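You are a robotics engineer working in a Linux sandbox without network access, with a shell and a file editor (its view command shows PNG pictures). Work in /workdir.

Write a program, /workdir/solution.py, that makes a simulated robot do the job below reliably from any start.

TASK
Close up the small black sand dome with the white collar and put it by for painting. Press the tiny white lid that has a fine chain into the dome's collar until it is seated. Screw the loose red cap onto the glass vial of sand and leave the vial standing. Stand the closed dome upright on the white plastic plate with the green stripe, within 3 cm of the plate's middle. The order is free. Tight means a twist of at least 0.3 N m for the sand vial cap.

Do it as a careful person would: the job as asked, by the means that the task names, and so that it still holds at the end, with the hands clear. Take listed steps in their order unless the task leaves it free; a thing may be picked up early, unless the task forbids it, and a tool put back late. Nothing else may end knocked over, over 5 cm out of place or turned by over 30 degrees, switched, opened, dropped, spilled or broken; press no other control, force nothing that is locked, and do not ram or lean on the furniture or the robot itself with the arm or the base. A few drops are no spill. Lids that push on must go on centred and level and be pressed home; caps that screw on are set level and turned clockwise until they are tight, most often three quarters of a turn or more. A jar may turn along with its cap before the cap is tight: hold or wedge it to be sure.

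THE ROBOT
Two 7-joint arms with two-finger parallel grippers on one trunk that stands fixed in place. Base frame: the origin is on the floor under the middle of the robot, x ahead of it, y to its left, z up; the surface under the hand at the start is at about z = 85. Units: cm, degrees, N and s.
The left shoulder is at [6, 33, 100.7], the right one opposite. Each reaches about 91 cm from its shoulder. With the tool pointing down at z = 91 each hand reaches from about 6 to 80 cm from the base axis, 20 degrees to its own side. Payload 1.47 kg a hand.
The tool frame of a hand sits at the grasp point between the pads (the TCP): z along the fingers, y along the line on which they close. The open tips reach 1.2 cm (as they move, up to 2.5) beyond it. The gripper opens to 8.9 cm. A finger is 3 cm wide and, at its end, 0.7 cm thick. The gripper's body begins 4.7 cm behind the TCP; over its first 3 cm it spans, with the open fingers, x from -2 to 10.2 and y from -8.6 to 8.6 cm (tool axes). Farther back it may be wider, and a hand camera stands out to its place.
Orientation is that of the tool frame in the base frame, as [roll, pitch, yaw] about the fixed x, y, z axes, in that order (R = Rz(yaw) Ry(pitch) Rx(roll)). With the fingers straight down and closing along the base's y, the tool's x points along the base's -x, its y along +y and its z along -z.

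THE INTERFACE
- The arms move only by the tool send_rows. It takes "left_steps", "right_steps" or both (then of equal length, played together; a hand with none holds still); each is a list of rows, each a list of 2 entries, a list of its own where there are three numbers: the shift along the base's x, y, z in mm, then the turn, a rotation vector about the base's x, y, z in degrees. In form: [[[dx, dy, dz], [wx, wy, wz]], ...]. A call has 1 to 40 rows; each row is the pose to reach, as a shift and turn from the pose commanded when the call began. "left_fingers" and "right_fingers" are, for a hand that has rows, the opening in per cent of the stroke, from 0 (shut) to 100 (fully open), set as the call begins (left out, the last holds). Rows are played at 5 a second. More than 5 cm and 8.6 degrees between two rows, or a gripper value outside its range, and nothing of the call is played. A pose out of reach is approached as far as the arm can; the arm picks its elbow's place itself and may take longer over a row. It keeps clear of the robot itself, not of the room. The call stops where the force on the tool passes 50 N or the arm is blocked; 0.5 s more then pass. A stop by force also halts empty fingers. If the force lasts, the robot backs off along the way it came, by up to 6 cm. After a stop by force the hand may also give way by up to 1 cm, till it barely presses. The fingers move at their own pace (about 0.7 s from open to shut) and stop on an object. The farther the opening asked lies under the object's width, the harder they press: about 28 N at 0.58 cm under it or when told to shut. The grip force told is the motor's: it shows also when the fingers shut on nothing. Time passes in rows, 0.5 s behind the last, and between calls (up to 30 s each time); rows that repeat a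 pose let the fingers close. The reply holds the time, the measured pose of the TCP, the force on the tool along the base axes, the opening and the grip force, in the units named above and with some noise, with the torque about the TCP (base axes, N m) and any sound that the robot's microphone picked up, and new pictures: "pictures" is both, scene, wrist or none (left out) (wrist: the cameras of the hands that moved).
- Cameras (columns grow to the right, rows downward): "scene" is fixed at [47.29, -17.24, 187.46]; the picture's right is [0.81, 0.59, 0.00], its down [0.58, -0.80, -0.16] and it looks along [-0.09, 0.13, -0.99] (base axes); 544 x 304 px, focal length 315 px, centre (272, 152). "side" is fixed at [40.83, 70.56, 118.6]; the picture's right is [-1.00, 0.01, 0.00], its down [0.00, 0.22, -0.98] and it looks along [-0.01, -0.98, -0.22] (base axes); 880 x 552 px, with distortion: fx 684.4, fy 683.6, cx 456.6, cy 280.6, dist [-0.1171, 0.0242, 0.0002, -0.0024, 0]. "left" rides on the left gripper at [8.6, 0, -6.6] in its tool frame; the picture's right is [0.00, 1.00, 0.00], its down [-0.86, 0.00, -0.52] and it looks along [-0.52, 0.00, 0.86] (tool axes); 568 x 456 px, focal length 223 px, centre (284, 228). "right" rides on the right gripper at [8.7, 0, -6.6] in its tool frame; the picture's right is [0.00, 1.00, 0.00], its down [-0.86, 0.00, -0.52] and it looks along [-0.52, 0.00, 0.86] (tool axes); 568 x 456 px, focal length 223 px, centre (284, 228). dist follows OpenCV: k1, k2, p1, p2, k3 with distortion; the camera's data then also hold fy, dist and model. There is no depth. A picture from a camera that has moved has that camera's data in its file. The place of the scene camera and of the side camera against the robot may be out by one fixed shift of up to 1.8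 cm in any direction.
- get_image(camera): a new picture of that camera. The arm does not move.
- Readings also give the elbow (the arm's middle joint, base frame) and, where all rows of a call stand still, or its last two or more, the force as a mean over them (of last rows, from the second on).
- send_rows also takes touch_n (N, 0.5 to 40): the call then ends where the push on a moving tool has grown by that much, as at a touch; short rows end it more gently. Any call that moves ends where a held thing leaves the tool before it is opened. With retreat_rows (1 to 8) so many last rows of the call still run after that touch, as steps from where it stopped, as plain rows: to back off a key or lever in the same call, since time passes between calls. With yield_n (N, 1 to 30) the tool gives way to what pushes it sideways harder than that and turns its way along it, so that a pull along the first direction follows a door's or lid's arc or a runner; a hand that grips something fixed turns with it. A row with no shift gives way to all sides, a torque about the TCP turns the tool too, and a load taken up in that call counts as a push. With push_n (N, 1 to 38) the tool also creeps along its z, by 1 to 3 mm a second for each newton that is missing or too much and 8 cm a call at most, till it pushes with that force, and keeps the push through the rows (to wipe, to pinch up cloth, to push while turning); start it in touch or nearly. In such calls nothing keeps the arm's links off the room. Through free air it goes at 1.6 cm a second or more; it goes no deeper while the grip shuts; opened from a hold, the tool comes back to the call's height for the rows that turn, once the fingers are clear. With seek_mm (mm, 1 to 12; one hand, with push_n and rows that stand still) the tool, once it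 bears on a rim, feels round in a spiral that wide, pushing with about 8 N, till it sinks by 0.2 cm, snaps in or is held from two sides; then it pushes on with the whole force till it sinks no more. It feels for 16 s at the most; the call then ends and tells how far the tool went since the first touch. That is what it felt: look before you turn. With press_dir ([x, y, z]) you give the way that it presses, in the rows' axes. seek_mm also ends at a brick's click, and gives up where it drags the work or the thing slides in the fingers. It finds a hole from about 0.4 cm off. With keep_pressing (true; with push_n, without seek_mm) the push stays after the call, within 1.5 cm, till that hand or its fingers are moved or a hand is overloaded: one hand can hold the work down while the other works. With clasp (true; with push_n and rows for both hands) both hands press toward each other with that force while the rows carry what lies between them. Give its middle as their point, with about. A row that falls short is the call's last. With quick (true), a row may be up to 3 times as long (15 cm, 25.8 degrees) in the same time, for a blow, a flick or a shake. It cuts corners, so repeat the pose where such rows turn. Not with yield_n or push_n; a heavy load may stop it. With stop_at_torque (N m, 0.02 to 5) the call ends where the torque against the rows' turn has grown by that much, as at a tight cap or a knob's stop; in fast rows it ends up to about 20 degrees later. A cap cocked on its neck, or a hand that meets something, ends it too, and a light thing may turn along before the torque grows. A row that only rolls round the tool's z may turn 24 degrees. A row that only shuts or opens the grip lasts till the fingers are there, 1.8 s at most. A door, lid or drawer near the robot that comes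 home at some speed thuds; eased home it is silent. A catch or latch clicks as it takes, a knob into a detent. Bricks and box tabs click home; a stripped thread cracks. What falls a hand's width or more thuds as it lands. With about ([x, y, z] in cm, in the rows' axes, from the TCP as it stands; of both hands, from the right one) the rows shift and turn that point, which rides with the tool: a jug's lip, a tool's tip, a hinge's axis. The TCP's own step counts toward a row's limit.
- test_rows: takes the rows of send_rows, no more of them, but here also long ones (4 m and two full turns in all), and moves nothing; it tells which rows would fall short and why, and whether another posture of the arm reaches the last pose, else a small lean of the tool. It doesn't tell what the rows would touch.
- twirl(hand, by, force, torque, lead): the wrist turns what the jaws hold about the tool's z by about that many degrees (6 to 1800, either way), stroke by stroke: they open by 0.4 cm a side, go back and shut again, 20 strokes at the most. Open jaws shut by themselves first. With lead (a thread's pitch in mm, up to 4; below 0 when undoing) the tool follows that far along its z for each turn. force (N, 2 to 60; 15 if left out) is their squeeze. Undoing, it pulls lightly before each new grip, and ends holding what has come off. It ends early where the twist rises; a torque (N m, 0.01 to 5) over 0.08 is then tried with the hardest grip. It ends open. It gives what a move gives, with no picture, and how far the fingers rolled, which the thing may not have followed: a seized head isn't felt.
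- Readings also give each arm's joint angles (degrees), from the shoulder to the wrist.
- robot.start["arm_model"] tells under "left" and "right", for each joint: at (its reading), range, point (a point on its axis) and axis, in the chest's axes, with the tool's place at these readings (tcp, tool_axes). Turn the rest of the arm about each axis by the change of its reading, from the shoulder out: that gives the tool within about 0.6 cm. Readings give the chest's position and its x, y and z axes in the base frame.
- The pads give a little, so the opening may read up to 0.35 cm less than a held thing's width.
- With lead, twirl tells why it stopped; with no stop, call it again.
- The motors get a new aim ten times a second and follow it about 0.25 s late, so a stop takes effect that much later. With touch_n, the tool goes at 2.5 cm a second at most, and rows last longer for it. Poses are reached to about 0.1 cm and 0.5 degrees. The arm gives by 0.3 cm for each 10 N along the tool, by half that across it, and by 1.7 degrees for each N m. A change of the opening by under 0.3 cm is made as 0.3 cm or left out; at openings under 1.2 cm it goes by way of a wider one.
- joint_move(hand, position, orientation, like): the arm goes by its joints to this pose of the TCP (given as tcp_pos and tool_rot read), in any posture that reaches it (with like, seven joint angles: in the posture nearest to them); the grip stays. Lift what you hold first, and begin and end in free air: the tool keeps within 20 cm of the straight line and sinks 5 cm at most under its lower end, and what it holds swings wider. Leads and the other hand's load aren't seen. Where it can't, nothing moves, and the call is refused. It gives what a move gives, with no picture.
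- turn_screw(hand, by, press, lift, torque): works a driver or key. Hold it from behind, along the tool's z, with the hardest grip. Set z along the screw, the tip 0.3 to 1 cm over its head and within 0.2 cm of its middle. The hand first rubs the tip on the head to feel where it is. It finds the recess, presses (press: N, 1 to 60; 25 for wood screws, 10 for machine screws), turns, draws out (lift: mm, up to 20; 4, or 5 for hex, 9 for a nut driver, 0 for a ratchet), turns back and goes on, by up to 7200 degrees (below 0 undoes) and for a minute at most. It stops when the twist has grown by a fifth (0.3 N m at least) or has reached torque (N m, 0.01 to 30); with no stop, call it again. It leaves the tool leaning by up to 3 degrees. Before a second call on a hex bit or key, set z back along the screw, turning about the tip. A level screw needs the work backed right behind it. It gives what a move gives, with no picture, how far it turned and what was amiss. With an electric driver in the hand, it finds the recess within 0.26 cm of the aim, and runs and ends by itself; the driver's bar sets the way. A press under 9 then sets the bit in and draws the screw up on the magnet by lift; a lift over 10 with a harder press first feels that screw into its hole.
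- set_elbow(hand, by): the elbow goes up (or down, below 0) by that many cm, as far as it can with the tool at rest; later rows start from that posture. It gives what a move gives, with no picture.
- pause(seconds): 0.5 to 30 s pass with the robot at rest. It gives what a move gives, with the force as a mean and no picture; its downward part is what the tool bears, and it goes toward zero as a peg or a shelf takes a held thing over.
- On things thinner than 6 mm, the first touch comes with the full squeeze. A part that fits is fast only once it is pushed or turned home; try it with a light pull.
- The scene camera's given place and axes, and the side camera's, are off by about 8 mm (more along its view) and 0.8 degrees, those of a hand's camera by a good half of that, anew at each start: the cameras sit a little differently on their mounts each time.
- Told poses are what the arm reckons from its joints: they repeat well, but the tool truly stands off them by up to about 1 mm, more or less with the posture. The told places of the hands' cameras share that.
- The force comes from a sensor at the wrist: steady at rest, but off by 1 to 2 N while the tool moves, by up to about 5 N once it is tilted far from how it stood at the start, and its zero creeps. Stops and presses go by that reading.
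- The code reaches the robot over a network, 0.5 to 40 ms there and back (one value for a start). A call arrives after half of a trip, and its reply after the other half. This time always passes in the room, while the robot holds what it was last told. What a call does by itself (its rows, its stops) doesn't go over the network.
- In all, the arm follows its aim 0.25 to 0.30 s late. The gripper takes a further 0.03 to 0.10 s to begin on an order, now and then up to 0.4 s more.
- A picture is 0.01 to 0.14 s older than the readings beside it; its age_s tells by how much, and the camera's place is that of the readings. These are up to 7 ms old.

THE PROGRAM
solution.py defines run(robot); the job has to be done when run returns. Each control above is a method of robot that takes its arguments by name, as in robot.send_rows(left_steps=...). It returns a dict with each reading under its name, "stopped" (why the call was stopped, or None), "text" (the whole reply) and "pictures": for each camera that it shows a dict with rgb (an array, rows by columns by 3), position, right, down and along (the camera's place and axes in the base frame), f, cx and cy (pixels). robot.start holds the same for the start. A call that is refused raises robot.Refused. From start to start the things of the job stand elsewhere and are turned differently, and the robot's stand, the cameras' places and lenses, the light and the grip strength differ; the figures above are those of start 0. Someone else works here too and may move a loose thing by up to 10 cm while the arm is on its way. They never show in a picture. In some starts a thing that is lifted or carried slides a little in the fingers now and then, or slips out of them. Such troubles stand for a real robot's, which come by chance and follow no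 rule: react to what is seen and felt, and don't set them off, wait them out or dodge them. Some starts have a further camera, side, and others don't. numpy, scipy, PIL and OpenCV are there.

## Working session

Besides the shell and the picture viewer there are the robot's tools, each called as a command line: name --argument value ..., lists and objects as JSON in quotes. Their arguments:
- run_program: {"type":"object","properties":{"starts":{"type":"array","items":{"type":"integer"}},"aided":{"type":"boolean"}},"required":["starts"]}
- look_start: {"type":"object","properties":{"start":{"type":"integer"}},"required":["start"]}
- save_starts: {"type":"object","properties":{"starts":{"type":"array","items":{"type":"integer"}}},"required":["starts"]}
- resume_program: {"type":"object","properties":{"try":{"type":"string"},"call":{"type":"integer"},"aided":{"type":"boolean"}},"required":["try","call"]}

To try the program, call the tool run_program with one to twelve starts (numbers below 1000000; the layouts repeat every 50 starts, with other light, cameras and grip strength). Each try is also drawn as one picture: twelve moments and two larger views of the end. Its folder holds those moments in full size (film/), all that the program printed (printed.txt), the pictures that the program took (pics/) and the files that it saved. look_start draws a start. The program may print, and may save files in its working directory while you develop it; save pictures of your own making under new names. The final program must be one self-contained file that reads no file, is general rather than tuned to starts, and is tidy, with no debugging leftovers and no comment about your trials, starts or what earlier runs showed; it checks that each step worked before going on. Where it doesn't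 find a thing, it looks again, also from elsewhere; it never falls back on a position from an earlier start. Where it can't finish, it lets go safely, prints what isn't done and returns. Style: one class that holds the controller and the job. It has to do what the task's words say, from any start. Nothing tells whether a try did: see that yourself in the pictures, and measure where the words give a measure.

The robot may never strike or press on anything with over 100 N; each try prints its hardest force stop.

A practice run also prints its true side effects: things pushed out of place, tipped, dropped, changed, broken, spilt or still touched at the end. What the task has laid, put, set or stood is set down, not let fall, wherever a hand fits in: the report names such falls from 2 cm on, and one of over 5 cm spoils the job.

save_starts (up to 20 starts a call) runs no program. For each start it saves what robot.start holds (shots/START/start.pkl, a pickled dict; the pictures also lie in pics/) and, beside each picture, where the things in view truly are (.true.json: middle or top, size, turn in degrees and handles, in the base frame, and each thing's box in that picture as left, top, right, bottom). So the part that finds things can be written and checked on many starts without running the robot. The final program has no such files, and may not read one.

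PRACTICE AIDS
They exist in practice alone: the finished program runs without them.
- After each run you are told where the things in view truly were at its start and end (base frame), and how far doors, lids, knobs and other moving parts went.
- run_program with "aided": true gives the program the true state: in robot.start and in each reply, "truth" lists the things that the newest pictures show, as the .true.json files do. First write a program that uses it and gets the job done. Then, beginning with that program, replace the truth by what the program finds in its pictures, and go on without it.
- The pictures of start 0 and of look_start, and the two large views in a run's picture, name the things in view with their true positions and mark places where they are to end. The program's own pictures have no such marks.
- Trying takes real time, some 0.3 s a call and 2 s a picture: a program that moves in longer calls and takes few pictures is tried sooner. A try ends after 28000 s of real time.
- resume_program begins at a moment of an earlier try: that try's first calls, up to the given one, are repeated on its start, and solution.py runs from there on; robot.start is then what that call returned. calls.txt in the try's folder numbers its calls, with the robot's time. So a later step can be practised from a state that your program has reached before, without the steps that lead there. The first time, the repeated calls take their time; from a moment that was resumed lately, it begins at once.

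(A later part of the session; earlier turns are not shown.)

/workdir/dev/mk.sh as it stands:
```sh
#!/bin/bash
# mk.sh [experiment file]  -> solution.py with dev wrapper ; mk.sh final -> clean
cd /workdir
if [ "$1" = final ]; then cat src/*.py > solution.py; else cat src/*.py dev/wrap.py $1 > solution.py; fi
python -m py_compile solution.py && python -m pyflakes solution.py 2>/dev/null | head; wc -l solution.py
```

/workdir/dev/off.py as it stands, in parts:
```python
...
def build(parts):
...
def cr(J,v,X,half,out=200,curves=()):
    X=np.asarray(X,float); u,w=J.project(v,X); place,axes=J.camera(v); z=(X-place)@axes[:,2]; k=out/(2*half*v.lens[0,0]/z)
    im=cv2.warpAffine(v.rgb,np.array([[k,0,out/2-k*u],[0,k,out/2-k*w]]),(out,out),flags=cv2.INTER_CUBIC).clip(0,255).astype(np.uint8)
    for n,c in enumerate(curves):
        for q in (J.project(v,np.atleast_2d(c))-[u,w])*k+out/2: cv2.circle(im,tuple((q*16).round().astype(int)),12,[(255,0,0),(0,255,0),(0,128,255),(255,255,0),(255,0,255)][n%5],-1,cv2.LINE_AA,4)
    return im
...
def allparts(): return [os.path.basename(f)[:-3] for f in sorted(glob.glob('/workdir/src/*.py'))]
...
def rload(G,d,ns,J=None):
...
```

run_program --starts '[0,11]' --aided true

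```text
start 0: the program crashed; ended at 0 s after 0 calls; force stops 0; side effects: none; picture: runs/037_start0/film.png
truly, at the start (base frame, cm): sand dome middle [36.9, 5.0, 87.2], turned -89.0 degrees; sand vial middle [33.6, -18.5, 88.3], turned 174.0 degrees; styrene plate middle [45.9, -35.5, 85.2], turned 99.0 degrees; sand vial cap middle [51.0, -23.0, 85.5], turned -90.0 degrees; brass wire offcut middle [56.0, -3.5, 85.2], turned -88.0 degrees; fine paint brush middle [59.9, -27.3, 85.3], turned 82.0 degrees; pin vice middle [56.7, -15.3, 85.4], turned 84.0 degrees; soft dusting brush middle [64.5, -29.0, 85.5], turned 96.0 degrees; sanding block middle [61.0, -45.0, 86.5], turned -82.0 degrees; engine black jar lid middle [70.0, -18.0, 88.8], turned -90.0 degrees; ruled memo pad middle [64.7, 13.5, 85.2], turned -128.0 degrees
truly, at the end (base frame, cm): sand dome middle [36.9, 5.0, 87.2], turned -89.0 degrees; sand vial middle [33.6, -18.5, 88.3], turned 174.0 degrees; styrene plate middle [45.9, -35.5, 85.2], turned 99.0 degrees; sand vial cap middle [51.0, -23.0, 85.5], turned -90.0 degrees; brass wire offcut middle [56.0, -3.5, 85.2], turned -88.0 degrees; fine paint brush middle [59.9, -27.3, 85.3], turned 82.0 degrees; pin vice middle [56.7, -15.3, 85.4], turned 84.0 degrees; soft dusting brush middle [64.5, -29.0, 85.5], turned 96.0 degrees; sanding block middle [61.0, -45.0, 86.5], turned -82.0 degrees; engine black jar lid middle [70.0, -18.0, 88.8], turned -90.0 degrees; ruled memo pad middle [64.7, 13.5, 85.2], turned -128.0 degrees
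Traceback (most recent call last):
  File "solution.py", line 1237, in run
    try: main(J)
         ~~~~^^^
  File "solution.py", line 1241, in main
    def main(J): J.run()
                 ~~~~~^^
  File "solution.py", line 1145, in run
    self.insist(self.take_stock, 3)
    ~~~~~~~~~~~^^^^^^^^^^^^^^^^^^^^
  File "solution.py", line 1132, in insist
    if step():
       ~~~~^^
  File "solution.py", line 1195, in g
    if not quiet: log('  ' * DEPTH[0] + f'>{name}{brief(a)} #{self.robot.calls} t={self.state["clock"]:.0f}')
                  ~~~^^^^^^^^^^^^^^^^^^^^^^^^^^^^^^^^^^^^^^^^^^^^^^^^^^^^^^^^^^^^^^^^^^^^^^^^^^^^^^^^^^^^^^^^
  File "solution.py", line 1164, in log
    print(*a, file=LOG); LOG.flush()
    ~~~~~^^^^^^^^^^^^^^
TypeError: print() got an unexpected keyword argument 'file'

During handling of the above exception, another exception occurred:

Traceback (most recent call last):
  File "solution.py", line 1238, in run
    except Exception: log(traceback.format_exc()); print(traceback.format_exc().splitlines()[-1][:150])
                      ~~~^^^^^^^^^^^^^^^^^^^^^^^^
  File "solution.py", line 1164, in log
    print(*a, file=LOG); LOG.flush()
    ~~~~~^^^^^^^^^^^^^^
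TypeError: print() got an unexpected keyword argument 'file'

start 11: the program crashed; ended at 0 s after 0 calls; force stops 0; side effects: none; picture: runs/037_start11/film.png
truly, at the start (base frame, cm): sand dome middle [39.6, -3.4, 87.2], turned 10.0 degrees; sand vial middle [47.6, -8.1, 88.3], turned -149.0 degrees; styrene plate middle [36.7, -29.1, 85.2], turned 84.0 degrees; brass wire offcut middle [56.0, -3.5, 85.2], turned -88.0 degrees; sand vial cap middle [51.0, -23.0, 85.5], turned -90.0 degrees; pin vice middle [56.7, -15.3, 85.4], turned 84.0 degrees; ruled memo pad middle [64.7, 13.5, 85.2], turned -128.0 degrees; steam dome middle [69.4, 10.6, 89.4], turned -124.0 degrees; red marking pen middle [63.7, 22.6, 85.3], turned 136.0 degrees; lid chain toggle middle [66.9, 15.4, 85.6], turned to -9.2 degrees (shut 0.0, open 110.0); needle file middle [56.7, 33.5, 85.1], turned -86.0 degrees; chained dome lid middle [68.6, 16.3, 86.0], turned 19.0 degrees; glue cap middle [72.2, 18.7, 92.0], turned -78.0 degrees; fine paint brush middle [59.9, -27.3, 85.3], turned 82.0 degrees; small parts bag middle [67.4, 21.4, 85.2]; glue bottle middle [72.2, 18.7, 89.1], turned -78.0 degrees
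truly, at the end (base frame, cm): sand dome middle [39.6, -3.4, 87.2], turned 10.0 degrees; sand vial middle [47.6, -8.1, 88.3], turned -149.0 degrees; styrene plate middle [36.7, -29.1, 85.2], turned 84.0 degrees; brass wire offcut middle [56.0, -3.5, 85.2], turned -88.0 degrees; sand vial cap middle [51.0, -23.0, 85.5], turned -90.0 degrees; pin vice middle [56.7, -15.3, 85.4], turned 84.0 degrees; ruled memo pad middle [64.7, 13.5, 85.2], turned -128.0 degrees; steam dome middle [69.4, 10.6, 89.4], turned -124.0 degrees; red marking pen middle [63.7, 22.6, 85.3], turned 136.0 degrees; lid chain toggle middle [66.9, 15.4, 85.6], turned to -9.2 degrees (shut 0.0, open 110.0); needle file middle [56.7, 33.5, 85.1], turned -86.0 degrees; chained dome lid middle [68.6, 16.3, 86.0], turned 19.0 degrees; glue cap middle [72.2, 18.7, 92.0], turned -78.0 degrees; fine paint brush middle [59.9, -27.3, 85.3], turned 82.0 degrees; small parts bag middle [67.4, 21.4, 85.2]; glue bottle middle [72.2, 18.7, 89.1], turned -78.0 degrees
truly, parts that move: lid chain toggle turns from 0 (shut) to 110 (open) degrees: -9.2 at the start, -9.2 to -9.2 on the way, -9.2 at the end
Traceback (most recent call last):
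  File "solution.py", line 1237, in run
    try: main(J)
         ~~~~^^^
  File "solution.py", line 1241, in main
    def main(J): J.run()
                 ~~~~~^^
  File "solution.py", line 1145, in run
    self.insist(self.take_stock, 3)
    ~~~~~~~~~~~^^^^^^^^^^^^^^^^^^^^
  File "solution.py", line 1132, in insist
    if step():
       ~~~~^^
  File "solution.py", line 1195, in g
    if not quiet: log('  ' * DEPTH[0] + f'>{name}{brief(a)} #{self.robot.calls} t={self.state["clock"]:.0f}')
                  ~~~^^^^^^^^^^^^^^^^^^^^^^^^^^^^^^^^^^^^^^^^^^^^^^^^^^^^^^^^^^^^^^^^^^^^^^^^^^^^^^^^^^^^^^^^
  File "solution.py", line 1164, in log
    print(*a, file=LOG); LOG.flush()
    ~~~~~^^^^^^^^^^^^^^
TypeError: print() got an unexpected keyword argument 'file'

During handling of the above exception, another exception occurred:

Traceback (most recent call last):
  File "solution.py", line 1238, in run
    except Exception: log(traceback.format_exc()); print(traceback.format_exc().splitlines()[-1][:150])
                      ~~~^^^^^^^^^^^^^^^^^^^^^^^^
  File "solution.py", line 1164, in log
    print(*a, file=LOG); LOG.flush()
    ~~~~~^^^^^^^^^^^^^^
TypeError: print() got an unexpected keyword argument 'file'
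```

```bash
cd /workdir; sed -i 's/    print(\*a, file=LOG); LOG.flush()/    LOG.write(" ".join(map(str, a)) + "\\n"); LOG.flush()/' dev/wrap.py; dev/mk.sh; grep -n "LOG.write" solution.py
```

```text
1241 solution.py
1164:    LOG.write(" ".join(map(str, a)) + "\n"); LOG.flush()
```

run_program --starts '[0]' --aided true

```text
start 0: the program ran to its end; ended at 1269 s after 601 calls; force stops 0; side effects: none; picture: runs/038_start0/film.png
truly, at the start (base frame, cm): sand dome middle [36.9, 5.0, 87.2], turned -89.0 degrees; sand vial middle [33.6, -18.5, 88.3], turned 174.0 degrees; styrene plate middle [45.9, -35.5, 85.2], turned 99.0 degrees; sand vial cap middle [51.0, -23.0, 85.5], turned -90.0 degrees; brass wire offcut middle [56.0, -3.5, 85.2], turned -88.0 degrees; fine paint brush middle [59.9, -27.3, 85.3], turned 82.0 degrees; pin vice middle [56.7, -15.3, 85.4], turned 84.0 degrees; soft dusting brush middle [64.5, -29.0, 85.5], turned 96.0 degrees; sanding block middle [61.0, -45.0, 86.5], turned -82.0 degrees; engine black jar lid middle [70.0, -18.0, 88.8], turned -90.0 degrees; ruled memo pad middle [64.7, 13.5, 85.2], turned -128.0 degrees
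truly, at the end (base frame, cm): sand dome middle [46.0, -35.4, 87.5], turned -74.0 degrees; sand vial middle [33.5, -18.4, 88.3], turned 174.0 degrees; styrene plate middle [45.9, -35.5, 85.2], turned 99.0 degrees; sand vial cap middle [33.5, -18.4, 91.4], turned -105.0 degrees; needle file middle [56.7, 33.5, 85.1], turned -86.0 degrees; sanding block middle [61.0, -45.0, 86.5], turned -82.0 degrees; fine paint brush middle [59.9, -27.3, 85.3], turned 82.0 degrees; silicone lid mould middle [63.0, 35.0, 86.6], turned -90.0 degrees; part-a bottle cap middle [71.5, 45.0, 95.8], turned -80.0 degrees; soft dusting brush middle [64.5, -29.0, 85.5], turned 96.0 degrees; pin vice middle [56.7, -15.3, 85.4], turned 84.0 degrees; mixing cup middle [61.0, 62.5, 87.4], turned -90.0 degrees
truly, parts that move: lid chain toggle turns from 0 (shut) to 110 (open) degrees: -9.2 at the start, -9.2 to -9.2 on the way, -9.2 at the end; parts box lid turns from 0 (shut) to 105 (open) degrees: -0 at the start, -0 to -0 on the way, -0 at the end; smokebox door turns from 0 (shut) to 100 (open) degrees: 0 at the start, 0 to 0 on the way, 0 at the end; locomotive bell turns from 0 (shut) to 50 (open) degrees: 0 at the start, 0 to 0 on the way, 0 at the end; leading wheels turns from 0 (shut) to 360 (open) degrees: -0 at the start, -0 to -0 on the way, -0 at the end
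Not done: the dome is not closed.
```

```bash
cd /workdir; grep -v "look \|<find(\|>inspect\|<inspect" runs/038_start0/log.txt | cut -c1-170 | head -120
```

```text
>take_stock() #0 t=0
  >survey(left) #0 t=0
       joint_move [ 39 -48 -29 122 -22 102 -76] [ -13  -38   -1  123   -1   95 -104] [-7.7, -29.8, 126.9] 1.8000000000000007
  >survey(right) #12 t=22
       joint_move [ 42 -50 -30 122 -23 103 -74] [ -13  -38   -1  123   -1   95 -104] [-7.68, 29.9, 126.91] 1.8000000000000043
<take_stock = True (30.3s)
>side_grasp([ 33.67 -18.39  84.93   0.     0.  ]) #24 t=54
  <choose(left,4.50,<15>) = ([ 34.65 -17.19  88.54],[ 50.84 -75.     0.  ],413.28) (0.0s)
<side_grasp = ([ 34.65 -17.19  88.54],[ 50.84 -75.     0.  ],413.28) (0.3s)
>close_dome() #24 t=54
  >locate(left,vial) #24 t=54
       set_elbow [ 21  27  48  87 -20  76 -58] [ 27  24  40  87 -16  74 -61] [18.41, 22.9, 125.79] 1.1000000000000085
  <locate = [ 33.56 -18.43  84.9    0.     0.  ] (0.8s)
  >examine_dome() #32 t=84
    >locate(left,dome) #32 t=84
    <locate = [36.85  5.01 89.39  0.    0.  ] (0.6s)
  <examine_dome = ([36.88  5.01 89.41],[ 36.74   4.92  89.76 217.02  27.82]) (4.1s)
  >pick(left,lid,[ 36.74   4.92  89.76 217.02  27.82]) #46 t=109
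    <choose(left,1.96,grasps) = ([35.96  4.31 91.64],[218.   -27.82   0.  ],0.41) (0.1s)
    mv l #48 [35.95, 4.32, 92.02] [218. -28.   0.] F [-0.8, -0.2, 0.4] Tz 0.0 g 1.96 0.0    
    mv l #49 [35.97, 4.26, 91.67] [218. -28.  -0.] F [-0.6, -0.4, 0.4] Tz 0.02 g 1.96 0.0 stop   
    !pick Setback('the fingers missed the lid') #51
  !close_dome Setback('the fingers missed the lid') #51
PRINT Setback: the fingers missed the lid
>recover() #51 t=124
  >let_go(right) #51 t=124
  >let_go(left) #52 t=125
>close_dome() #54 t=129
  >locate(left,vial) #54 t=129
       set_elbow [ 19  28  51  89 -22  74 -57] [ 26  24  42  89 -17  73 -60] [18.69, 23.0, 125.69] 1.0
  <locate = [ 33.55 -18.42  84.92   0.     0.  ] (0.8s)
  >examine_dome() #61 t=141
    >locate(left,dome) #61 t=141
       set_elbow [-20 -24  59 128  23  67  57] [  2 -16  41 129  12  64  66] [1.78, 29.71, 130.0] 1.299999999999983
    <locate = [37.    5.13 89.38  0.    0.  ] (0.6s)
       set_elbow [ -9  -6  51 125   6  59 139] [ -9  -6  51 125   6  59 139] [6.48, 28.91, 130.21] 0.9000000000000057
  <examine_dome = ([38.07  4.34 89.78],None) (4.3s)
  >take(left,lid) #77 t=169
    >locate(left,lid) #77 t=169
        <has_chain((<v79>,<v81>,<v83>,<v85>),[68.44 16.55 86.1  93.27 76.  ]) = True (0.0s)
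    <locate = [68.44 16.55 86.1  93.27 76.  ] (15.1s)
    >pick(left,lid,[68.44 16.55 86.1  93.27 76.  ]) #85 t=191
      <choose(left,1.96,grasps) = ([68.44 16.55 88.  ],[278.   0.   0.],11.80) (0.1s)
      mv l #87 [68.41, 16.62, 89.03] [278.   0.   0.] F [-0.1, -0.1, 0.9] Tz 0.01 g 1.96 0.1 stop   
      !pick Setback('something is in the way of the lid') #87
    !take Setback('something is in the way of the lid') #87
  !close_dome Setback('something is in the way of the lid') #87
PRINT Setback: something is in the way of the lid
>recover() #87 t=204
  >let_go(right) #87 t=204
  >let_go(left) #88 t=206
>close_dome() #90 t=210
  >locate(left,vial) #90 t=210
  <locate = [ 33.55 -18.42  84.9    0.     0.  ] (1.1s)
  >examine_dome() #96 t=223
    >locate(left,dome) #96 t=223
    <locate = [33.32 -2.17 89.35  0.    0.  ] (1.5s)
  <examine_dome = ([33.31 -2.17 89.36],[ 33.18  -2.29  89.74 220.07  32.68]) (5.6s)
  >pick(left,lid,[ 33.18  -2.29  89.74 220.07  32.68]) #116 t=259
    <choose(left,1.96,grasps) = ([32.38 -2.99 91.58],[41. 30.  0.],1.13) (0.1s)
    mv l #119 [32.42, -3.01, 91.92] [41. 30.  0.] F [-0.5, -0.5, 0.5] Tz 0.04 g 1.96 0.1    
    mv l #120 [32.43, -3.01, 91.71] [41. 30.  0.] F [-0.5, -0.3, 1.0] Tz 0.03 g 2.0 0.3 stop   
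    !pick Setback('the fingers missed the lid') #122
  !close_dome Setback('the fingers missed the lid') #122
PRINT Setback: the fingers missed the lid
>recover() #122 t=279
  >let_go(right) #122 t=279
  >let_go(left) #123 t=281
>close_dome() #125 t=285
  >locate(left,vial) #125 t=285
  <locate = [ 33.55 -18.41  84.91   0.     0.  ] (0.9s)
  >examine_dome() #131 t=295
    >locate(left,dome) #131 t=295
    <locate = [33.51 -1.69 89.37  0.    0.  ] (1.0s)
  <examine_dome = ([33.5  -1.7  89.36],[ 33.6   -1.86  89.72 301.49  28.25]) (7.6s)
  >pick(left,lid,[ 33.6   -1.86  89.72 301.49  28.25]) #145 t=320
    <choose(left,1.96,grasps) = ([34.21 -2.65 91.59],[128.   28.1   0. ],0.39) (0.1s)
    mv l #148 [34.24, -2.64, 91.92] [128.  28.   0.] F [-0.2, 0.5, -0.5] Tz 0.03 g 1.96 0.1    
    mv l #149 [34.24, -2.66, 91.7] [128.  28.   0.] F [-0.3, 0.5, -0.5] Tz 0.03 g 1.96 0.0 stop   
    !pick Setback('the fingers missed the lid') #151
  !close_dome Setback('the fingers missed the lid') #151
PRINT Setback: the fingers missed the lid
>recover() #151 t=341
  >let_go(right) #151 t=341
  >let_go(left) #152 t=343
>close_dome() #154 t=347
  >locate(left,vial) #154 t=347
  <locate = [ 33.55 -18.4   84.88   0.     0.  ] (1.3s)
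  >examine_dome() #160 t=358
    >locate(left,dome) #160 t=358
    <locate = [33.44 -1.4  89.38  0.    0.  ] (1.1s)
  <examine_dome = ([33.43 -1.42 89.35],[ 33.31  -1.55  89.75 220.75  28.24]) (6.9s)
  >pick(left,lid,[ 33.31  -1.55  89.75 220.75  28.24]) #174 t=384
    <choose(left,1.96,grasps) = ([32.55 -2.21 91.63],[221.   -28.24   0.  ],0.48) (0.1s)
    mv l #176 [32.56, -2.18, 91.96] [221. -28.   0.] F [-0.5, -0.4, 0.6] Tz 0.03 g 1.92 0.0    
    mv l #177 [32.54, -2.24, 91.7] [221. -28.  -0.] F [-0.4, -0.3, 0.4] Tz 0.03 g 1.92 0.1 stop   
    !pick Setback('the fingers missed the lid') #179
  !close_dome Setback('the fingers missed the lid') #179
PRINT Setback: the fingers missed the lid
>recover() #179 t=401
  >let_go(right) #179 t=401
  >let_go(left) #180 t=402
>close_dome() #182 t=406
  >locate(left,vial) #182 t=406
  <locate = [ 33.55 -18.43  84.88   0.     0.  ] (1.1s)
  >examine_dome() #188 t=417
    >locate(left,dome) #188 t=417
       set_elbow [  5 -16  43 128  12  64  -8] [ 29 -12  21 128   5  63  -2] [3.91, 32.02, 130.4] 1.3000000000000114
    <locate = [33.7  -1.32 89.38  0.    0.  ] (1.0s)
  <examine_dome = ([33.71 -1.31 89.36],[ 33.58  -1.42  89.73 219.05  31.56]) (6.4s)
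  >pick(left,lid,[ 33.58  -1.42  89.73 219.05  31.56]) #203 t=445
    <choose(left,1.96,grasps) = ([32.71 -2.03 91.57],[35. 30.  0.],0.73) (0.1s)
    mv l #205 [32.72, -2.05, 91.88] [35. 30.  0.] F [-0.5, -0.3, 0.8] Tz 0.04 g 1.96 0.0    
    mv l #206 [32.74, -2.07, 91.68] [35. 30.  0.] F [-0.5, -0.3, 1.1] Tz 0.04 g 1.96 0.3 stop   
    !pick Setback('the fingers missed the lid') #208
  !close_dome Setback('the fingers missed the lid') #208
PRINT Setback: the fingers missed the lid
>recover() #208 t=461
  >let_go(right) #208 t=461
  >let_go(left) #209 t=462
```

```bash
cd /workdir; grep -h "choose(left,2.00" runs/03[456]*/log.txt | cut -c1-120; grep "look l v\(3[3-9]\|6[2-9]\|7[0-9]\|9[7-9]\) " runs/038_start0/log.txt | sed 's/\[\(vial\|cap\|plate\|toggle\)[^]]*\]\]//g' | cut -c1-150; grep -n "choose(left,1.96\|HEARD\|STOP" runs/038_start0/log.txt | cut -c1-140;  awk '/>put_dome_by/{f=1} f' runs/038_start0/log.txt | grep -v "look \|>inspect\|<inspect" | cut -c1-150
```

```text
  <choose(left,2.00,lid_grasps) = ([63.19 17.59 87.83],[104. -62.   0.],38.42) (0.0s)
  <choose(left,2.00,lid_grasps) = ([68.26 17.75 87.99],[107. -62.   0.],40.99) (0.0s)
  <choose(left,2.00,lid_grasps) = ([73.32 27.74 87.94],[101. -62.   0.],11.40) (0.0s)
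  <choose(left,2.00,lid_grasps) = ([73.21 17.55 87.9 ],[104. -62.   0.],26.84) (0.0s)
  <choose(left,2.00,lid_grasps) = ([63.13 17.58 87.84],[107. -62.   0.],34.59) (0.0s)
  <choose(left,2.00,lid_grasps) = ([63.33 22.53 87.84],[ 98. -62.   0.],31.22) (0.0s)
  <choose(left,2.00,lid_grasps) = (None,None,inf) (0.0s)
  <choose(left,2.00,lid_grasps) = ([68.31 27.68 87.93],[104. -62.   0.],15.34) (0.0s)
  <choose(left,2.00,lid_grasps) = ([73.33 17.67 87.9 ],[104. -62.   0.],13.77) (0.0s)
  <choose(left,2.00,lid_grasps) = ([73.24 22.67 87.86],[104. -62.   0.],23.04) (0.0s)
        look l v34 [ 34.3   3.5  97.  210.    0.    0. ] [dome [36.9, 5.0, 87.2] tilt=0] [vial [33.6, -18.5, 88.3] tilt=0] [plate [45.9, -35.5, 85.2] 
        look l v36 [ 35.    7.3  97.  130.    0.    0. ] [dome [36.9, 5.0, 87.2] tilt=0] [vial [33.6, -18.5, 88.3] tilt=0] [plate [45.9, -35.5, 85.2] 
        look l v38 [38.8  7.3 97.  50.   0.   0. ] [dome [36.9, 5.0, 87.2] tilt=0] [vial [33.6, -18.5, 88.3] tilt=0] [plate [45.9, -35.5, 85.2] tilt=0
        look l v63 [38.8  7.3 97.  50.   0.   0. ] [dome [37.0, 5.1, 87.2] tilt=0] [vial [33.6, -18.5, 88.3] tilt=0] [plate [45.9, -35.5, 85.2] tilt=0
        look l v65 [ 34.9   7.3  97.  130.    0.    0. ] [dome [37.0, 5.1, 87.2] tilt=0] [vial [33.6, -18.5, 88.3] tilt=0] [plate [45.9, -35.5, 85.2] 
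        look l v68 [ 34.3   3.5  97.  210.    0.    0. ] [dome [37.0, 5.1, 87.2] tilt=0] [vial [33.6, -18.5, 88.3] tilt=0] [plate [45.9, -35.5, 85.2] 
    look l v71 [ 37.5   2.2  94.5 280.    0.    0. ] [dome [33.4, -2.2, 87.2] tilt=0] [vial [33.6, -18.5, 88.3] tilt=0] [plate [45.9, -35.5, 85.2] til
    look l v73 [ 34.2   4.1  94.5 200.    0.    0. ] [dome [33.4, -2.2, 87.2] tilt=0] [vial [33.6, -18.5, 88.3] tilt=0] [plate [45.9, -35.5, 85.2] til
    look l v75 [ 35.5   7.7  94.5 120.    0.    0. ] [dome [33.4, -2.2, 87.2] tilt=0] [vial [33.6, -18.5, 88.3] tilt=0] [plate [45.9, -35.5, 85.2] til
    look l v77 [39.3  7.1 94.5 40.   0.   0. ] [dome [33.4, -2.2, 87.2] tilt=0] [vial [33.6, -18.5, 88.3] tilt=0] [plate [45.9, -35.5, 85.2] tilt=0] [
        look l v79 [70.8 18.5 97.  40.   0.   0. ] [dome [33.4, -2.2, 87.2] tilt=0] [vial [33.6, -18.5, 88.3] tilt=0] [plate [45.9, -35.5, 85.2] tilt=
        look l v98 [38.9  7.4 97.  50.   0.   0. ] [dome [33.4, -2.2, 87.2] tilt=0] [vial [33.6, -18.5, 88.3] tilt=0] [plate [45.9, -35.5, 85.2] tilt=
49:    <choose(left,1.96,grasps) = ([35.96  4.31 91.64],[218.   -27.82   0.  ],0.41) (0.1s)
97:      <choose(left,1.96,grasps) = ([68.44 16.55 88.  ],[278.   0.   0.],11.80) (0.1s)
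134:    <choose(left,1.96,grasps) = ([32.38 -2.99 91.58],[41. 30.  0.],1.13) (0.1s)
167:    <choose(left,1.96,grasps) = ([34.21 -2.65 91.59],[128.   28.1   0. ],0.39) (0.1s)
200:    <choose(left,1.96,grasps) = ([32.55 -2.21 91.63],[221.   -28.24   0.  ],0.48) (0.1s)
234:    <choose(left,1.96,grasps) = ([32.71 -2.03 91.57],[35. 30.  0.],0.73) (0.1s)
267:    <choose(left,1.96,grasps) = ([34.5  -2.17 91.61],[122.    26.53   0.  ],0.38) (0.1s)
300:    <choose(left,1.96,grasps) = ([34.18 -1.71 91.63],[110.    27.14   0.  ],0.76) (0.1s)
333:    <choose(left,1.96,grasps) = ([33.45  0.85 91.5 ],[104.   -31.56   0.  ],0.13) (0.1s)
368:    <choose(left,1.96,grasps) = ([34.42 -1.69 91.64],[116.    25.49   0.  ],0.37) (0.1s)
401:    <choose(left,1.96,grasps) = ([32.76 -1.27 91.51],[215.   -32.16   0.  ],0.47) (0.1s)
434:    <choose(left,1.96,grasps) = ([33.78  0.84 91.58],[ 98.   -28.52   0.  ],0.19) (0.1s)
476:      STOP 409 stopped in row 5 (right hand): the held thing left the tool; the commanded pose is now the measured one
523:      STOP 435 stopped in row 5 (right hand): the held thing left the tool; the commanded pose is now the measured one
676:      STOP 561 stopped in row 7 (right hand): the torque grew by the amount asked; the commanded pose is now the measured one
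>put_dome_by() #385 t=828
  >locate(right,vial) #385 t=828
      <find((<v388>,<v390>,<v392>),vial,[ 33.56 -18.42],13) = ((0.23,[ 33.65 -18.44  84.87   0.     0.  ])) (0.5s)
  <locate = [ 33.65 -18.44  84.87   0.     0.  ] (1.0s)
  >locate(right,plate) #392 t=842
      <find((<v394>,<v396>,<v398>),plate,[ 46.  -35.2],13) = ((0.88,[ 46.   -35.4   85.43])) (0.3s)
  <locate = [ 46.   -35.4   85.43] (0.8s)
  >locate(right,dome) #398 t=854
      <find((<v400>,<v402>,<v404>),dome,[33.96 -0.34],13) = ((0.70,[34.24 -0.89 89.42  0.    0.  ])) (0.2s)
  <locate = [34.24 -0.89 89.42  0.    0.  ] (0.7s)
  >pick(right,dome,[34.24 -0.89 89.42  0.    0.  ]) #404 t=866
    <choose(right,6.30,grasps) = ([34.24 -0.89 88.  ],[-131.   -0.    0.],0.00) (0.1s)
    >confirm(right,dome,[34.24 -0.89 89.42  0.    0.  ]) #405 t=871
      climb ([34.07 -1.07 89.08  0.    0.  ],0.41)
      climb ([34.07 -1.07 89.09  0.    0.  ],0.41)
    mv r #407 [34.19, -0.9, 88.39] [-131.   -0.    0.] F [0.6, 0.1, 0.5] Tz 0.01 g 6.28 0.0    
    mv r #408 [34.2, -0.88, 88.01] [-131.   -0.    0.] F [0.5, 0.2, 0.5] Tz 0.0 g 6.28 0.0    
      STOP 409 stopped in row 5 (right hand): the held thing left the tool; the commanded pose is now the measured one
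    mv r #409 [34.19, -0.85, 88.08] [-131.    0.    0.] F [0.0, 0.3, 2.5] Tz -0.02 g 4.32 15.1 stop [ 22  -1  27 134   1  48   0] [  34.2   -0.9   88.
left_tcp_pos: [31.99, 40.02, 113.02]
left_tool_rot: [179.8, -0.1, -90.0]
left_contact_force: [0.3, 0.4, 0.3]
left_mean force: [0.39, 0.39, 0.22]
left_ft_torque: [-0.08, 0.06, 0.01]
left_f
    !pick Setback('stopped in row 5 (right hand): the held thing left the tool; the commanded pose is now the measured one') #409
  !put_dome_by Setback('stopped in row 5 (right hand): the held thing left the tool; the commanded pose is now the measured one') #409
PRINT Setback: stopped in row 5 (right hand): the held thing left the tool; the commanded pose is now the measured one
>recover() #409 t=878
  >let_go(right) #409 t=878
  >let_go(left) #411 t=882
>put_dome_by() #412 t=884
  >locate(right,vial) #412 t=884
      <find((<v414>,<v416>,<v418>),vial,[ 33.65 -18.44],13) = ((0.23,[ 33.63 -18.43  84.88   0.     0.  ])) (0.6s)
  <locate = [ 33.63 -18.43  84.88   0.     0.  ] (1.1s)
  >locate(right,plate) #418 t=896
      <find((<v420>,<v422>,<v424>),plate,[ 46.  -35.4],13) = ((0.88,[ 46.   -35.4   85.43])) (0.3s)
  <locate = [ 46.   -35.4   85.43] (0.8s)
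  >locate(right,dome) #424 t=907
      <find((<v426>,<v428>,<v430>),dome,[34.24 -0.89],13) = ((0.68,[34.26 -0.78 89.41  0.    0.  ])) (0.3s)
  <locate = [34.26 -0.78 89.41  0.    0.  ] (0.8s)
  >pick(right,dome,[34.26 -0.78 89.41  0.    0.  ]) #430 t=919
    <choose(right,6.30,grasps) = ([34.26 -0.78 87.99],[-137.   -0.    0.],0.03) (0.1s)
    >confirm(right,dome,[34.26 -0.78 89.41  0.    0.  ]) #431 t=924
      climb ([34.11 -0.94 89.05  0.    0.  ],0.35)
      climb ([34.1  -0.94 89.03  0.    0.  ],0.35)
    mv r #433 [34.29, -0.76, 88.44] [-137.   -0.    0.] F [0.5, 0.3, 0.5] Tz 0.0 g 6.28 0.0    
    mv r #434 [34.29, -0.76, 88.03] [-137.   -0.    0.] F [0.6, 0.5, 0.7] Tz 0.0 g 6.28 0.2    
      STOP 435 stopped in row 5 (right hand): the held thing left the tool; the commanded pose is now the measured one
    mv r #435 [34.38, -0.71, 88.29] [-137.   -0.    0.] F [0.5, 0.3, 0.2] Tz -0.01 g 4.96 0.1 stop [ 37  -1  12 133   0  48   5] [  34.3   -0.8   88. 
left_tcp_pos: [32.0, 40.02, 113.02]
left_tool_rot: [179.8, -0.1, -90.0]
left_contact_force: [0.4, 0.3, 0.3]
left_mean force: [0.25, 0.39, 0.24]
left_ft_torque: [-0.06, 0.07, 0.01]
left_fi
    !pick Setback('stopped in row 5 (right hand): the held thing left the tool; the commanded pose is now the measured one') #435
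  !put_dome_by Setback('stopped in row 5 (right hand): the held thing left the tool; the commanded pose is now the measured one') #435
PRINT Setback: stopped in row 5 (right hand): the held thing left the tool; the commanded pose is now the measured one
>recover() #435 t=932
  >let_go(right) #435 t=932
  >let_go(left) #437 t=936
>put_dome_by() #438 t=938
  >locate(right,vial) #438 t=938
      <find((<v440>,<v442>,<v444>),vial,[ 33.63 -18.43],13) = ((0.23,[ 33.63 -18.42  84.89   0.     0.  ])) (0.5s)
  <locate = [ 33.63 -18.42  84.89   0.     0.  ] (1.1s)
  >locate(right,plate) #444 t=950
       set_elbow [  56  -18  -57  126  -16   65 -123] [  46  -14  -49  126  -12   64 -126] [6.3, -38.52, 130.01] 1.0
      <find((<v447>,<v449>,<v451>),plate,[ 46.  -35.4],13) = ((0.88,[ 46.   -35.4   85.43])) (0.3s)
  <locate = [ 46.   -35.4   85.43] (0.9s)
  >locate(right,dome) #451 t=962
      <find((<v453>,<v455>,<v457>),dome,[34.26 -0.78],13) = ((0.68,[34.43 -0.67 89.37  0.    0.  ])) (0.4s)
  <locate = [34.43 -0.67 89.37  0.    0.  ] (1.1s)
  >pick(right,dome,[34.43 -0.67 89.37  0.    0.  ]) #457 t=975
    <choose(right,6.30,grasps) = ([34.43 -0.67 87.95],[-125.   -0.    0.],0.03) (0.2s)
    >confirm(right,dome,[34.43 -0.67 89.37  0.    0.  ]) #458 t=980
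      climb ([34.27 -0.86 89.04  0.    0.  ],0.53)
      climb ([34.27 -0.85 89.06  0.    0.  ],0.53)
    mv r #460 [34.43, -0.65, 88.37] [-125.   -0.    0.] F [0.4, 0.2, 0.6] Tz 0.0 g 6.24 0.0    
    mv r #461 [34.44, -0.64, 88.0] [-125.   -0.    0.] F [0.5, 0.1, 0.7] Tz 0.0 g 6.24 0.2    
  <pick = <v> (0.8s)
  >lay(right,(([ 46.   -35.4   85.43],0))) #463 t=989
    <choose(right,6.30,<27>) = ([ 46.05 -35.32  88.65],[-120.    -0.4    0. ],0.03) (0.0s)
    mv r #465 [46.1, -35.31, 88.52] [-120.   -0.    0.] F [0.7, 0.1, 1.0] Tz 0.01 g 4.16 15.9 stop   
    >let_go(right) #465 t=999
<put_dome_by = False (4.4s)
>put_dome_by() #467 t=1003
  >locate(right,vial) #467 t=1003
      <find((<v469>,<v471>,<v473>),vial,[ 33.63 -18.42],13) = ((0.23,[ 33.62 -18.45  84.88   0.     0.  ])) (0.5s)
  <locate = [ 33.62 -18.45  84.88   0.     0.  ] (1.2s)
  >locate(right,plate) #473 t=1015
      <find((<v475>,<v477>,<v479>),plate,[ 46.  -35.4],13) = ((0.50,[ 45.4  -35.6   85.43]),(0.50,[ 45.4  -35.4   85.43]),(0.50,[ 45.4  -35.2   85.43]
  <locate = [ 45.4  -35.6   85.43] (0.8s)
  >locate(right,dome) #479 t=1026
      <find((<v481>,<v483>,<v485>),dome,[ 46.06 -35.39],13) = ((0.59,[ 46.08 -35.35  89.71   0.     0.  ])) (0.3s)
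  <locate = [ 46.08 -35.35  89.71   0.     0.  ] (0.8s)
<put_dome_by = True (2.8s)
>cap_vial() #485 t=1036
  >locate(left,dome) #485 t=1036
      <find((<v488>,<v490>,<v492>),dome,[ 46.08 -35.35],13) = ((0.39,[ 46.05 -35.36  89.52   0.     0.  ]),(0.01,[ 45.51 -32.07  89.8    0.     0.  ])
  <locate = [ 46.05 -35.36  89.52   0.     0.  ] (1.2s)
  >locate(left,vial) #492 t=1055
      <find((<v494>,<v496>,<v498>),vial,[ 33.62 -18.45],13) = ((0.19,[ 33.54 -18.42  84.89   0.     0.  ])) (0.5s)
  <locate = [ 33.54 -18.42  84.89   0.     0.  ] (1.3s)
  <shows([ 33.54 -18.42  91.99],red) = False (0.0s)
  >side_grasp([ 33.54 -18.42  84.89   0.     0.  ]) #498 t=1066
    <choose(left,4.50,<15>) = ([ 34.52 -17.22  88.51],[ 50.9 -75.    0. ],422.90) (0.0s)
  <side_grasp = ([ 34.52 -17.22  88.51],[ 50.9 -75.    0. ],422.90) (0.3s)
  >take(right,cap) #498 t=1066
    >locate(right,cap) #498 t=1066
        <find((<v501>,<v503>,<v505>),cap,[ 51.06 -22.94],13) = ((0.48,[ 51.04 -22.93  85.61   0.     0.  ])) (0.6s)
    <locate = [ 51.04 -22.93  85.61   0.     0.  ] (1.2s)
    >pick(right,cap,[ 51.04 -22.93  85.61   0.     0.  ]) #505 t=1083
      <choose(right,4.06,grasps) = ([ 51.04 -22.93  87.66],[-167.   -0.    0.],0.00) (0.1s)
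      mv r #507 [51.01, -22.94, 88.1] [-167.   -0.    0.] F [0.7, 0.0, 1.1] Tz 0.01 g 4.12 0.1    
      mv r #508 [51.03, -22.95, 87.68] [-167.   -0.    0.] F [0.4, -0.2, 0.8] Tz 0.01 g 4.12 0.1    
    <pick = <v> (0.6s)
  <take = <v> (1.8s)
  >hold_vial([ 33.54 -18.42  84.89   0.     0.  ],[ 34.52 -17.22  88.51],[ 50.9 -75.    0. ]) #511 t=1104
    >confirm(left,vial,[ 33.54 -18.42  84.89   0.     0.  ]) #512 t=1109
      climb ([ 33.41 -18.46  84.82   0.     0.  ],0.34)
      climb ([ 33.54 -18.42  84.89   0.     0.  ],-0.15)
    mv l #514 [34.5, -17.19, 88.52] [ 51. -75.   0.] F [2.9, 2.0, 1.4] Tz -0.15 g 4.52 0.0    
  >set_cap([ 33.54 -18.42  84.89   0.     0.  ],[-285.6    0.     0. ]) #516 t=1117
    >feel_in(right,[ 33.55 -18.4   94.06],0.20) #517 t=1120
      mv r #519 [33.04, -18.24, 94.13] [-286.   -0.    0.] F [0.5, -0.2, 1.4] Tz 0.01 g 2.88 16.6 stop   
      mv r #520 [33.54, -18.43, 93.94] [-286.   -0.    0.] F [0.5, -0.1, 1.2] Tz 0.01 g 2.88 16.2    
    mv r #521 [33.57, -18.43, 93.62] [-286.   -0.    0.] F [0.2, 0.0, 1.4] Tz 0.01 g 2.88 16.5 stop   
    >let_go(right) #521 t=1130
  >examine_cap([ 33.54 -18.42  84.89   0.     0.  ],(-302.10,-285.60,-269.10)) #523 t=1135
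    climb ([ 33.57 -18.36  91.78  27.71  -0.99],0.44)
    climb ([ 33.57 -18.36  91.78  92.09  -0.2 ],0.44)
    climb ([ 33.57 -18.36  91.79 110.81   0.16],0.43)
  <examine_cap = [ 33.57 -18.36  91.78  27.71  -0.99] (0.4s)
  >tighten([ 33.57 -18.36  91.78  27.71  -0.99],-269.10,-302.10) #529 t=1139
    mv r #530 [33.52, -18.4, 95.8] [-269.    0.    0.] F [0.4, 0.0, 1.1] Tz 0.01 g 3.8 0.0    
    mv r #531 [33.56, -18.36, 93.76] [-269.    0.    0.] F [0.4, 0.1, 0.9] Tz 0.01 g 3.8 0.1    
    mv r #533 [33.58, -18.37, 93.73] [-302.    0.    0.] F [0.9, 0.0, 1.0] Tz 0.03 g 2.92 27.6    
    mv r #535 [33.51, -18.35, 93.79] [-269.    0.    0.] F [0.6, -0.1, 0.9] Tz 0.01 g 3.8 0.1    
    mv r #537 [33.58, -18.35, 93.77] [-302.    0.    0.] F [0.5, -0.3, 3.3] Tz 0.03 g 2.88 27.4    
    mv r #539 [33.55, -18.36, 93.72] [-269.    0.    0.] F [0.4, -0.1, 0.9] Tz 0.01 g 3.8 0.1    
    mv r #541 [33.56, -18.39, 93.71] [-302.    0.    0.] F [0.8, -0.3, 0.7] Tz 0.03 g 2.88 27.7    
    mv r #543 [33.53, -18.32, 93.68] [-269.    0.    0.] F [0.4, -0.1, 0.7] Tz 0.0 g 3.8 0.0    
    mv r #545 [33.58, -18.36, 93.66] [-302.    0.    0.] F [1.6, 0.0, 0.8] Tz 0.03 g 2.92 28.0    
    mv r #547 [33.55, -18.32, 93.65] [-269.    0.    0.] F [0.8, -0.2, 0.8] Tz 0.01 g 3.84 0.1    
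    mv r #549 [33.56, -18.35, 93.63] [-302.    0.    0.] F [2.1, 0.6, 0.9] Tz 0.03 g 2.88 28.3    
    mv r #551 [33.54, -18.31, 93.65] [-269.    0.    0.] F [0.8, -0.3, 0.7] Tz 0.01 g 3.8 0.0    
    mv r #553 [33.58, -18.35, 93.62] [-302.    0.    0.] F [1.5, -0.1, 0.7] Tz 0.03 g 2.88 27.9    
    mv r #555 [33.52, -18.4, 93.58] [-269.    0.    0.] F [0.7, -0.3, 0.6] Tz 0.01 g 3.8 0.1    
    mv r #557 [33.57, -18.38, 93.56] [-302.    0.    0.] F [1.3, -0.9, 0.5] Tz 0.03 g 2.92 27.9    
    mv r #559 [33.5, -18.34, 93.51] [-269.    0.    0.] F [0.5, -0.3, 0.6] Tz 0.01 g 3.8 0.1    
      STOP 561 stopped in row 7 (right hand): the torque grew by the amount asked; the commanded pose is now the measured one
    mv r #561 [33.58, -18.34, 93.53] [-288.   -0.   -0.] F [0.6, 0.0, 0.6] Tz -0.2 g 2.92 27.8 stop   
    mv r #562 [33.57, -18.34, 93.53] [-289.   -0.   -0.] F [0.5, -0.2, 0.6] Tz -0.09 g 2.92 28.7    
    mv r #563 [33.57, -18.34, 93.53] [-290.   -0.   -0.] F [0.1, -0.1, 0.5] Tz 0.09 g 2.92 28.4    
    mv r #564 [33.56, -18.33, 93.53] [-291.   -0.   -0.] F [-0.1, -0.1, 0.7] Tz 0.22 g 2.92 27.5    
    mv r #565 [33.55, -18.33, 93.53] [-292.   -0.   -0.] F [0.1, -0.3, 0.4] Tz 0.25 g 2.92 28.2    
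    mv r #566 [33.55, -18.33, 93.53] [-293.   -0.   -0.] F [0.5, -0.4, 0.5] Tz 0.28 g 2.92 27.5    
    mv r #567 [33.55, -18.33, 93.53] [-294.   -0.   -0.] F [0.3, -0.5, 0.7] Tz 0.3 g 2.92 27.6    
    mv r #568 [33.55, -18.32, 93.52] [-295.   -0.   -0.] F [0.4, -0.5, 0.7] Tz 0.32 g 2.92 27.6    
    mv r #569 [33.55, -18.32, 93.52] [-296.   -0.   -0.] F [0.5, -0.4, 0.7] Tz 0.34 g 2.92 28.5    
    mv r #570 [33.54, -18.32, 93.52] [-297.   -0.   -0.] F [0.6, -0.5, 0.7] Tz 0.35 g 2.92 28.2    
    mv r #571 [33.54, -18.32, 93.52] [-298.   -0.   -0.] F [0.5, -0.4, 0.6] Tz 0.38 g 2.92 27.9    
    mv r #572 [33.54, -18.32, 93.52] [-299.   -0.   -0.] F [0.8, -0.5, 0.7] Tz 0.4 g 2.92 27.9    
  >let_go(right) #572 t=1215
  >examine_cap([ 33.54 -18.42  84.89   0.     0.  ],(-302.10,-285.60,-269.10)) #574 t=1220
    climb ([ 33.54 -18.38  91.51  71.1   -0.52],0.45)
    climb ([ 33.54 -18.38  91.51  98.53  -0.54],0.45)
    climb ([ 33.54 -18.38  91.51 118.55  -0.56],0.45)
  <examine_cap = [ 33.54 -18.38  91.51  98.53  -0.54] (0.4s)
       joint_move [ 51 -54 -33 121 -27 106 -68] [ -13  -38   -1  123   -1   95 -104] [-7.69, -29.88, 126.89] 2.0
  >let_go(left) #583 t=1233
<cap_vial = False (7.1s)
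>cap_vial() #585 t=1237
  >locate(left,dome) #585 t=1237
       set_elbow [ 78  50 -44  53  32  87 -85] [ 69  44 -22  54  15  84 -79] [16.5, 11.3, 118.2] 1.2000000000000455
       set_elbow [ 83  48 -42  55  30  86  79] [ 69  43 -14  56  10  82  88] [15.52, 11.4, 118.81] 1.2999999999999545
      <find((<v588>,<v590>,<v593>),dome,[ 46.05 -35.36],13) = ((0.33,[ 45.81 -35.2   89.91   0.     0.  ]),(0.01,[ 45.45 -32.03  89.83   0.     0.  ])
  <locate = [ 45.81 -35.2   89.91   0.     0.  ] (1.2s)
  >locate(left,vial) #593 t=1251
      <find((<v595>,<v597>,<v599>),vial,[ 33.54 -18.42],13) = ((0.47,[ 33.46 -18.33  84.76   0.     0.  ])) (0.5s)
  <locate = [ 33.46 -18.33  84.76   0.     0.  ] (1.5s)
  <shows([ 33.46 -18.33  91.86],red) = True (0.0s)
<cap_vial = True (2.7s)
>stand_clear() #599 t=1262
       joint_move [ 31 -46 -26 122 -18 100 -81] [ -13  -38   -1  123   -1   95 -104] [-7.7, 29.86, 126.9] 1.7000000000000455
<stand_clear = True (0.0s)
PRINT Not done: the dome is not closed.
```

```bash
cd /workdir/dev; sed -n '409,410p;435,436p' ../runs/038_start0/calls.txt | cut -c1-260; grep -l "stand\|STAND" ../runs/03[0-6]*/log.txt | head; cat > /tmp/t.py <<'EOF'
from off import *
G=build(allparts()); d='038_start0'
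J,V=rload(G,d,[40,42,44,46,405,512])
ims=[cr(J,v,[36.9,5,89.4],2.5) for v in V[:4]]+[cr(J,V[4],[34.2,-.9,88],4)]
im=cv2.applyColorMap((np.sqrt(np.clip(J.relief/16,0,1))*255).astype(np.uint8),cv2.COLORMAP_TURBO)[...,::-1][::-1,::-1]
top=np.hstack(ims); bot=np.zeros((im.shape[0],top.shape[1],3),np.uint8); bot[:,:im.shape[1]]=im
x=cv2.resize(V[5].rgb.astype(np.uint8),(436,350)); bot[:,560:996]=x
cv2.imwrite('/tmp/a.png',np.vstack([top,bot])[...,::-1])
EOF
grep -n "look l" ../runs/038_start0/log.txt | sed -n '12,15p' | cut -c1-60; cp /tmp/t.py t.py; python t.py
```

```text
409 878.0 s send_rows
410 879.8 s send_rows
435 932.4 s send_rows
436 934.1 s send_rows
../runs/034_start22/log.txt
../runs/034_start3/log.txt
../runs/034_start5/log.txt
43:    look l v40 [39.2  6.9 94.5 40.   0.   0. ] [dome [36.
44:    look l v42 [ 35.4   7.6  94.5 120.    0.    0. ] [dom
45:    look l v44 [ 34.    4.   94.5 200.    0.    0. ] [dom
46:    look l v46 [ 37.4   2.1  94.5 280.    0.    0. ] [domTraceback (most recent call last):
  File "/workdir/dev/t.py", line 3, in <module>
    J,V=rload(G,d,[40,42,44,46,405,512])
        ~~~~~^^^^^^^^^^^^^^^^^^^^^^^^^^^
  File "/workdir/dev/off.py", line 50, in rload
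    p,T,S,h,mount,table=pickle.load(open(f'/workdir/runs/{d}/v{n}.pkl','rb'))
                                    ~~~~^^^^^^^^^^^^^^^^^^^^^^^^^^^^^^^^^^^^
FileNotFoundError: [Errno 2] No such file or directory: '/workdir/runs/038_start0/v405.pkl'
```

View /tmp/a.png

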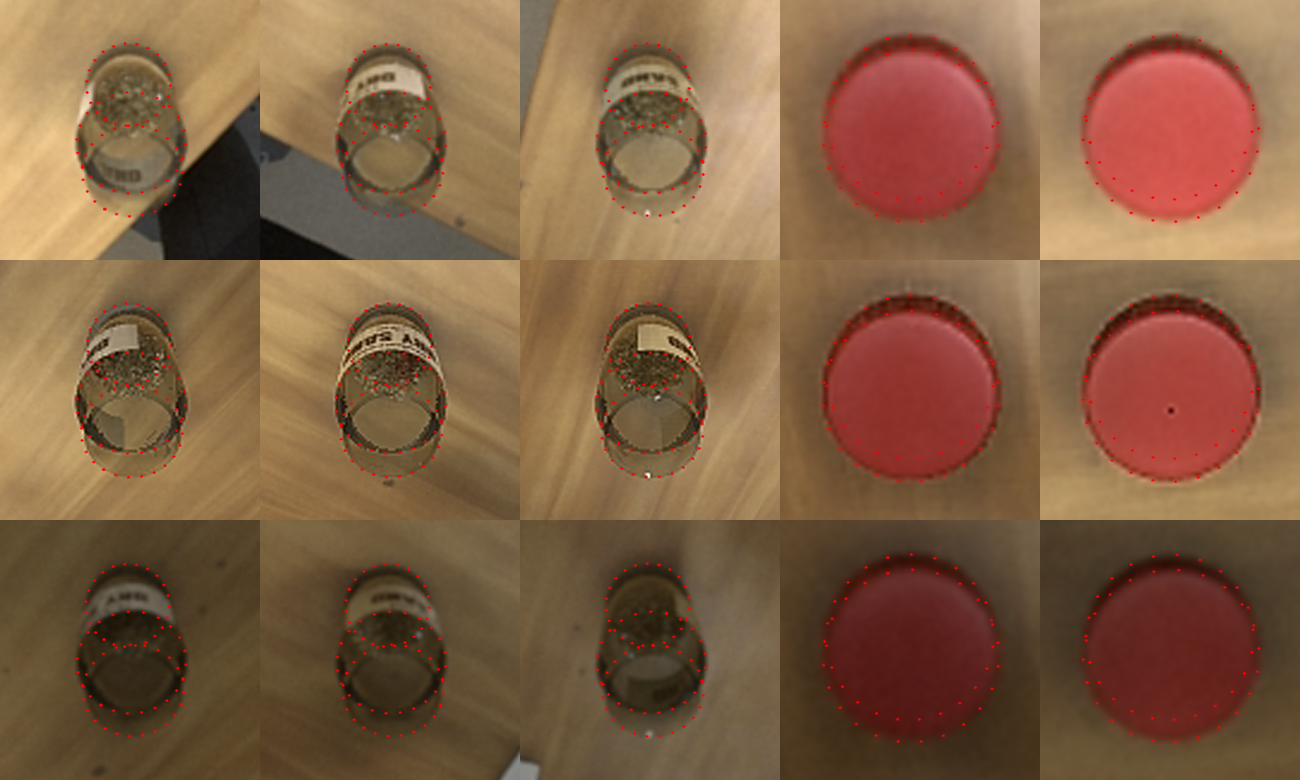

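```bash
cd /workdir/dev; sed -i 's/405,512/406,513/' t.py; python t.py
```

```text
(no output)
```

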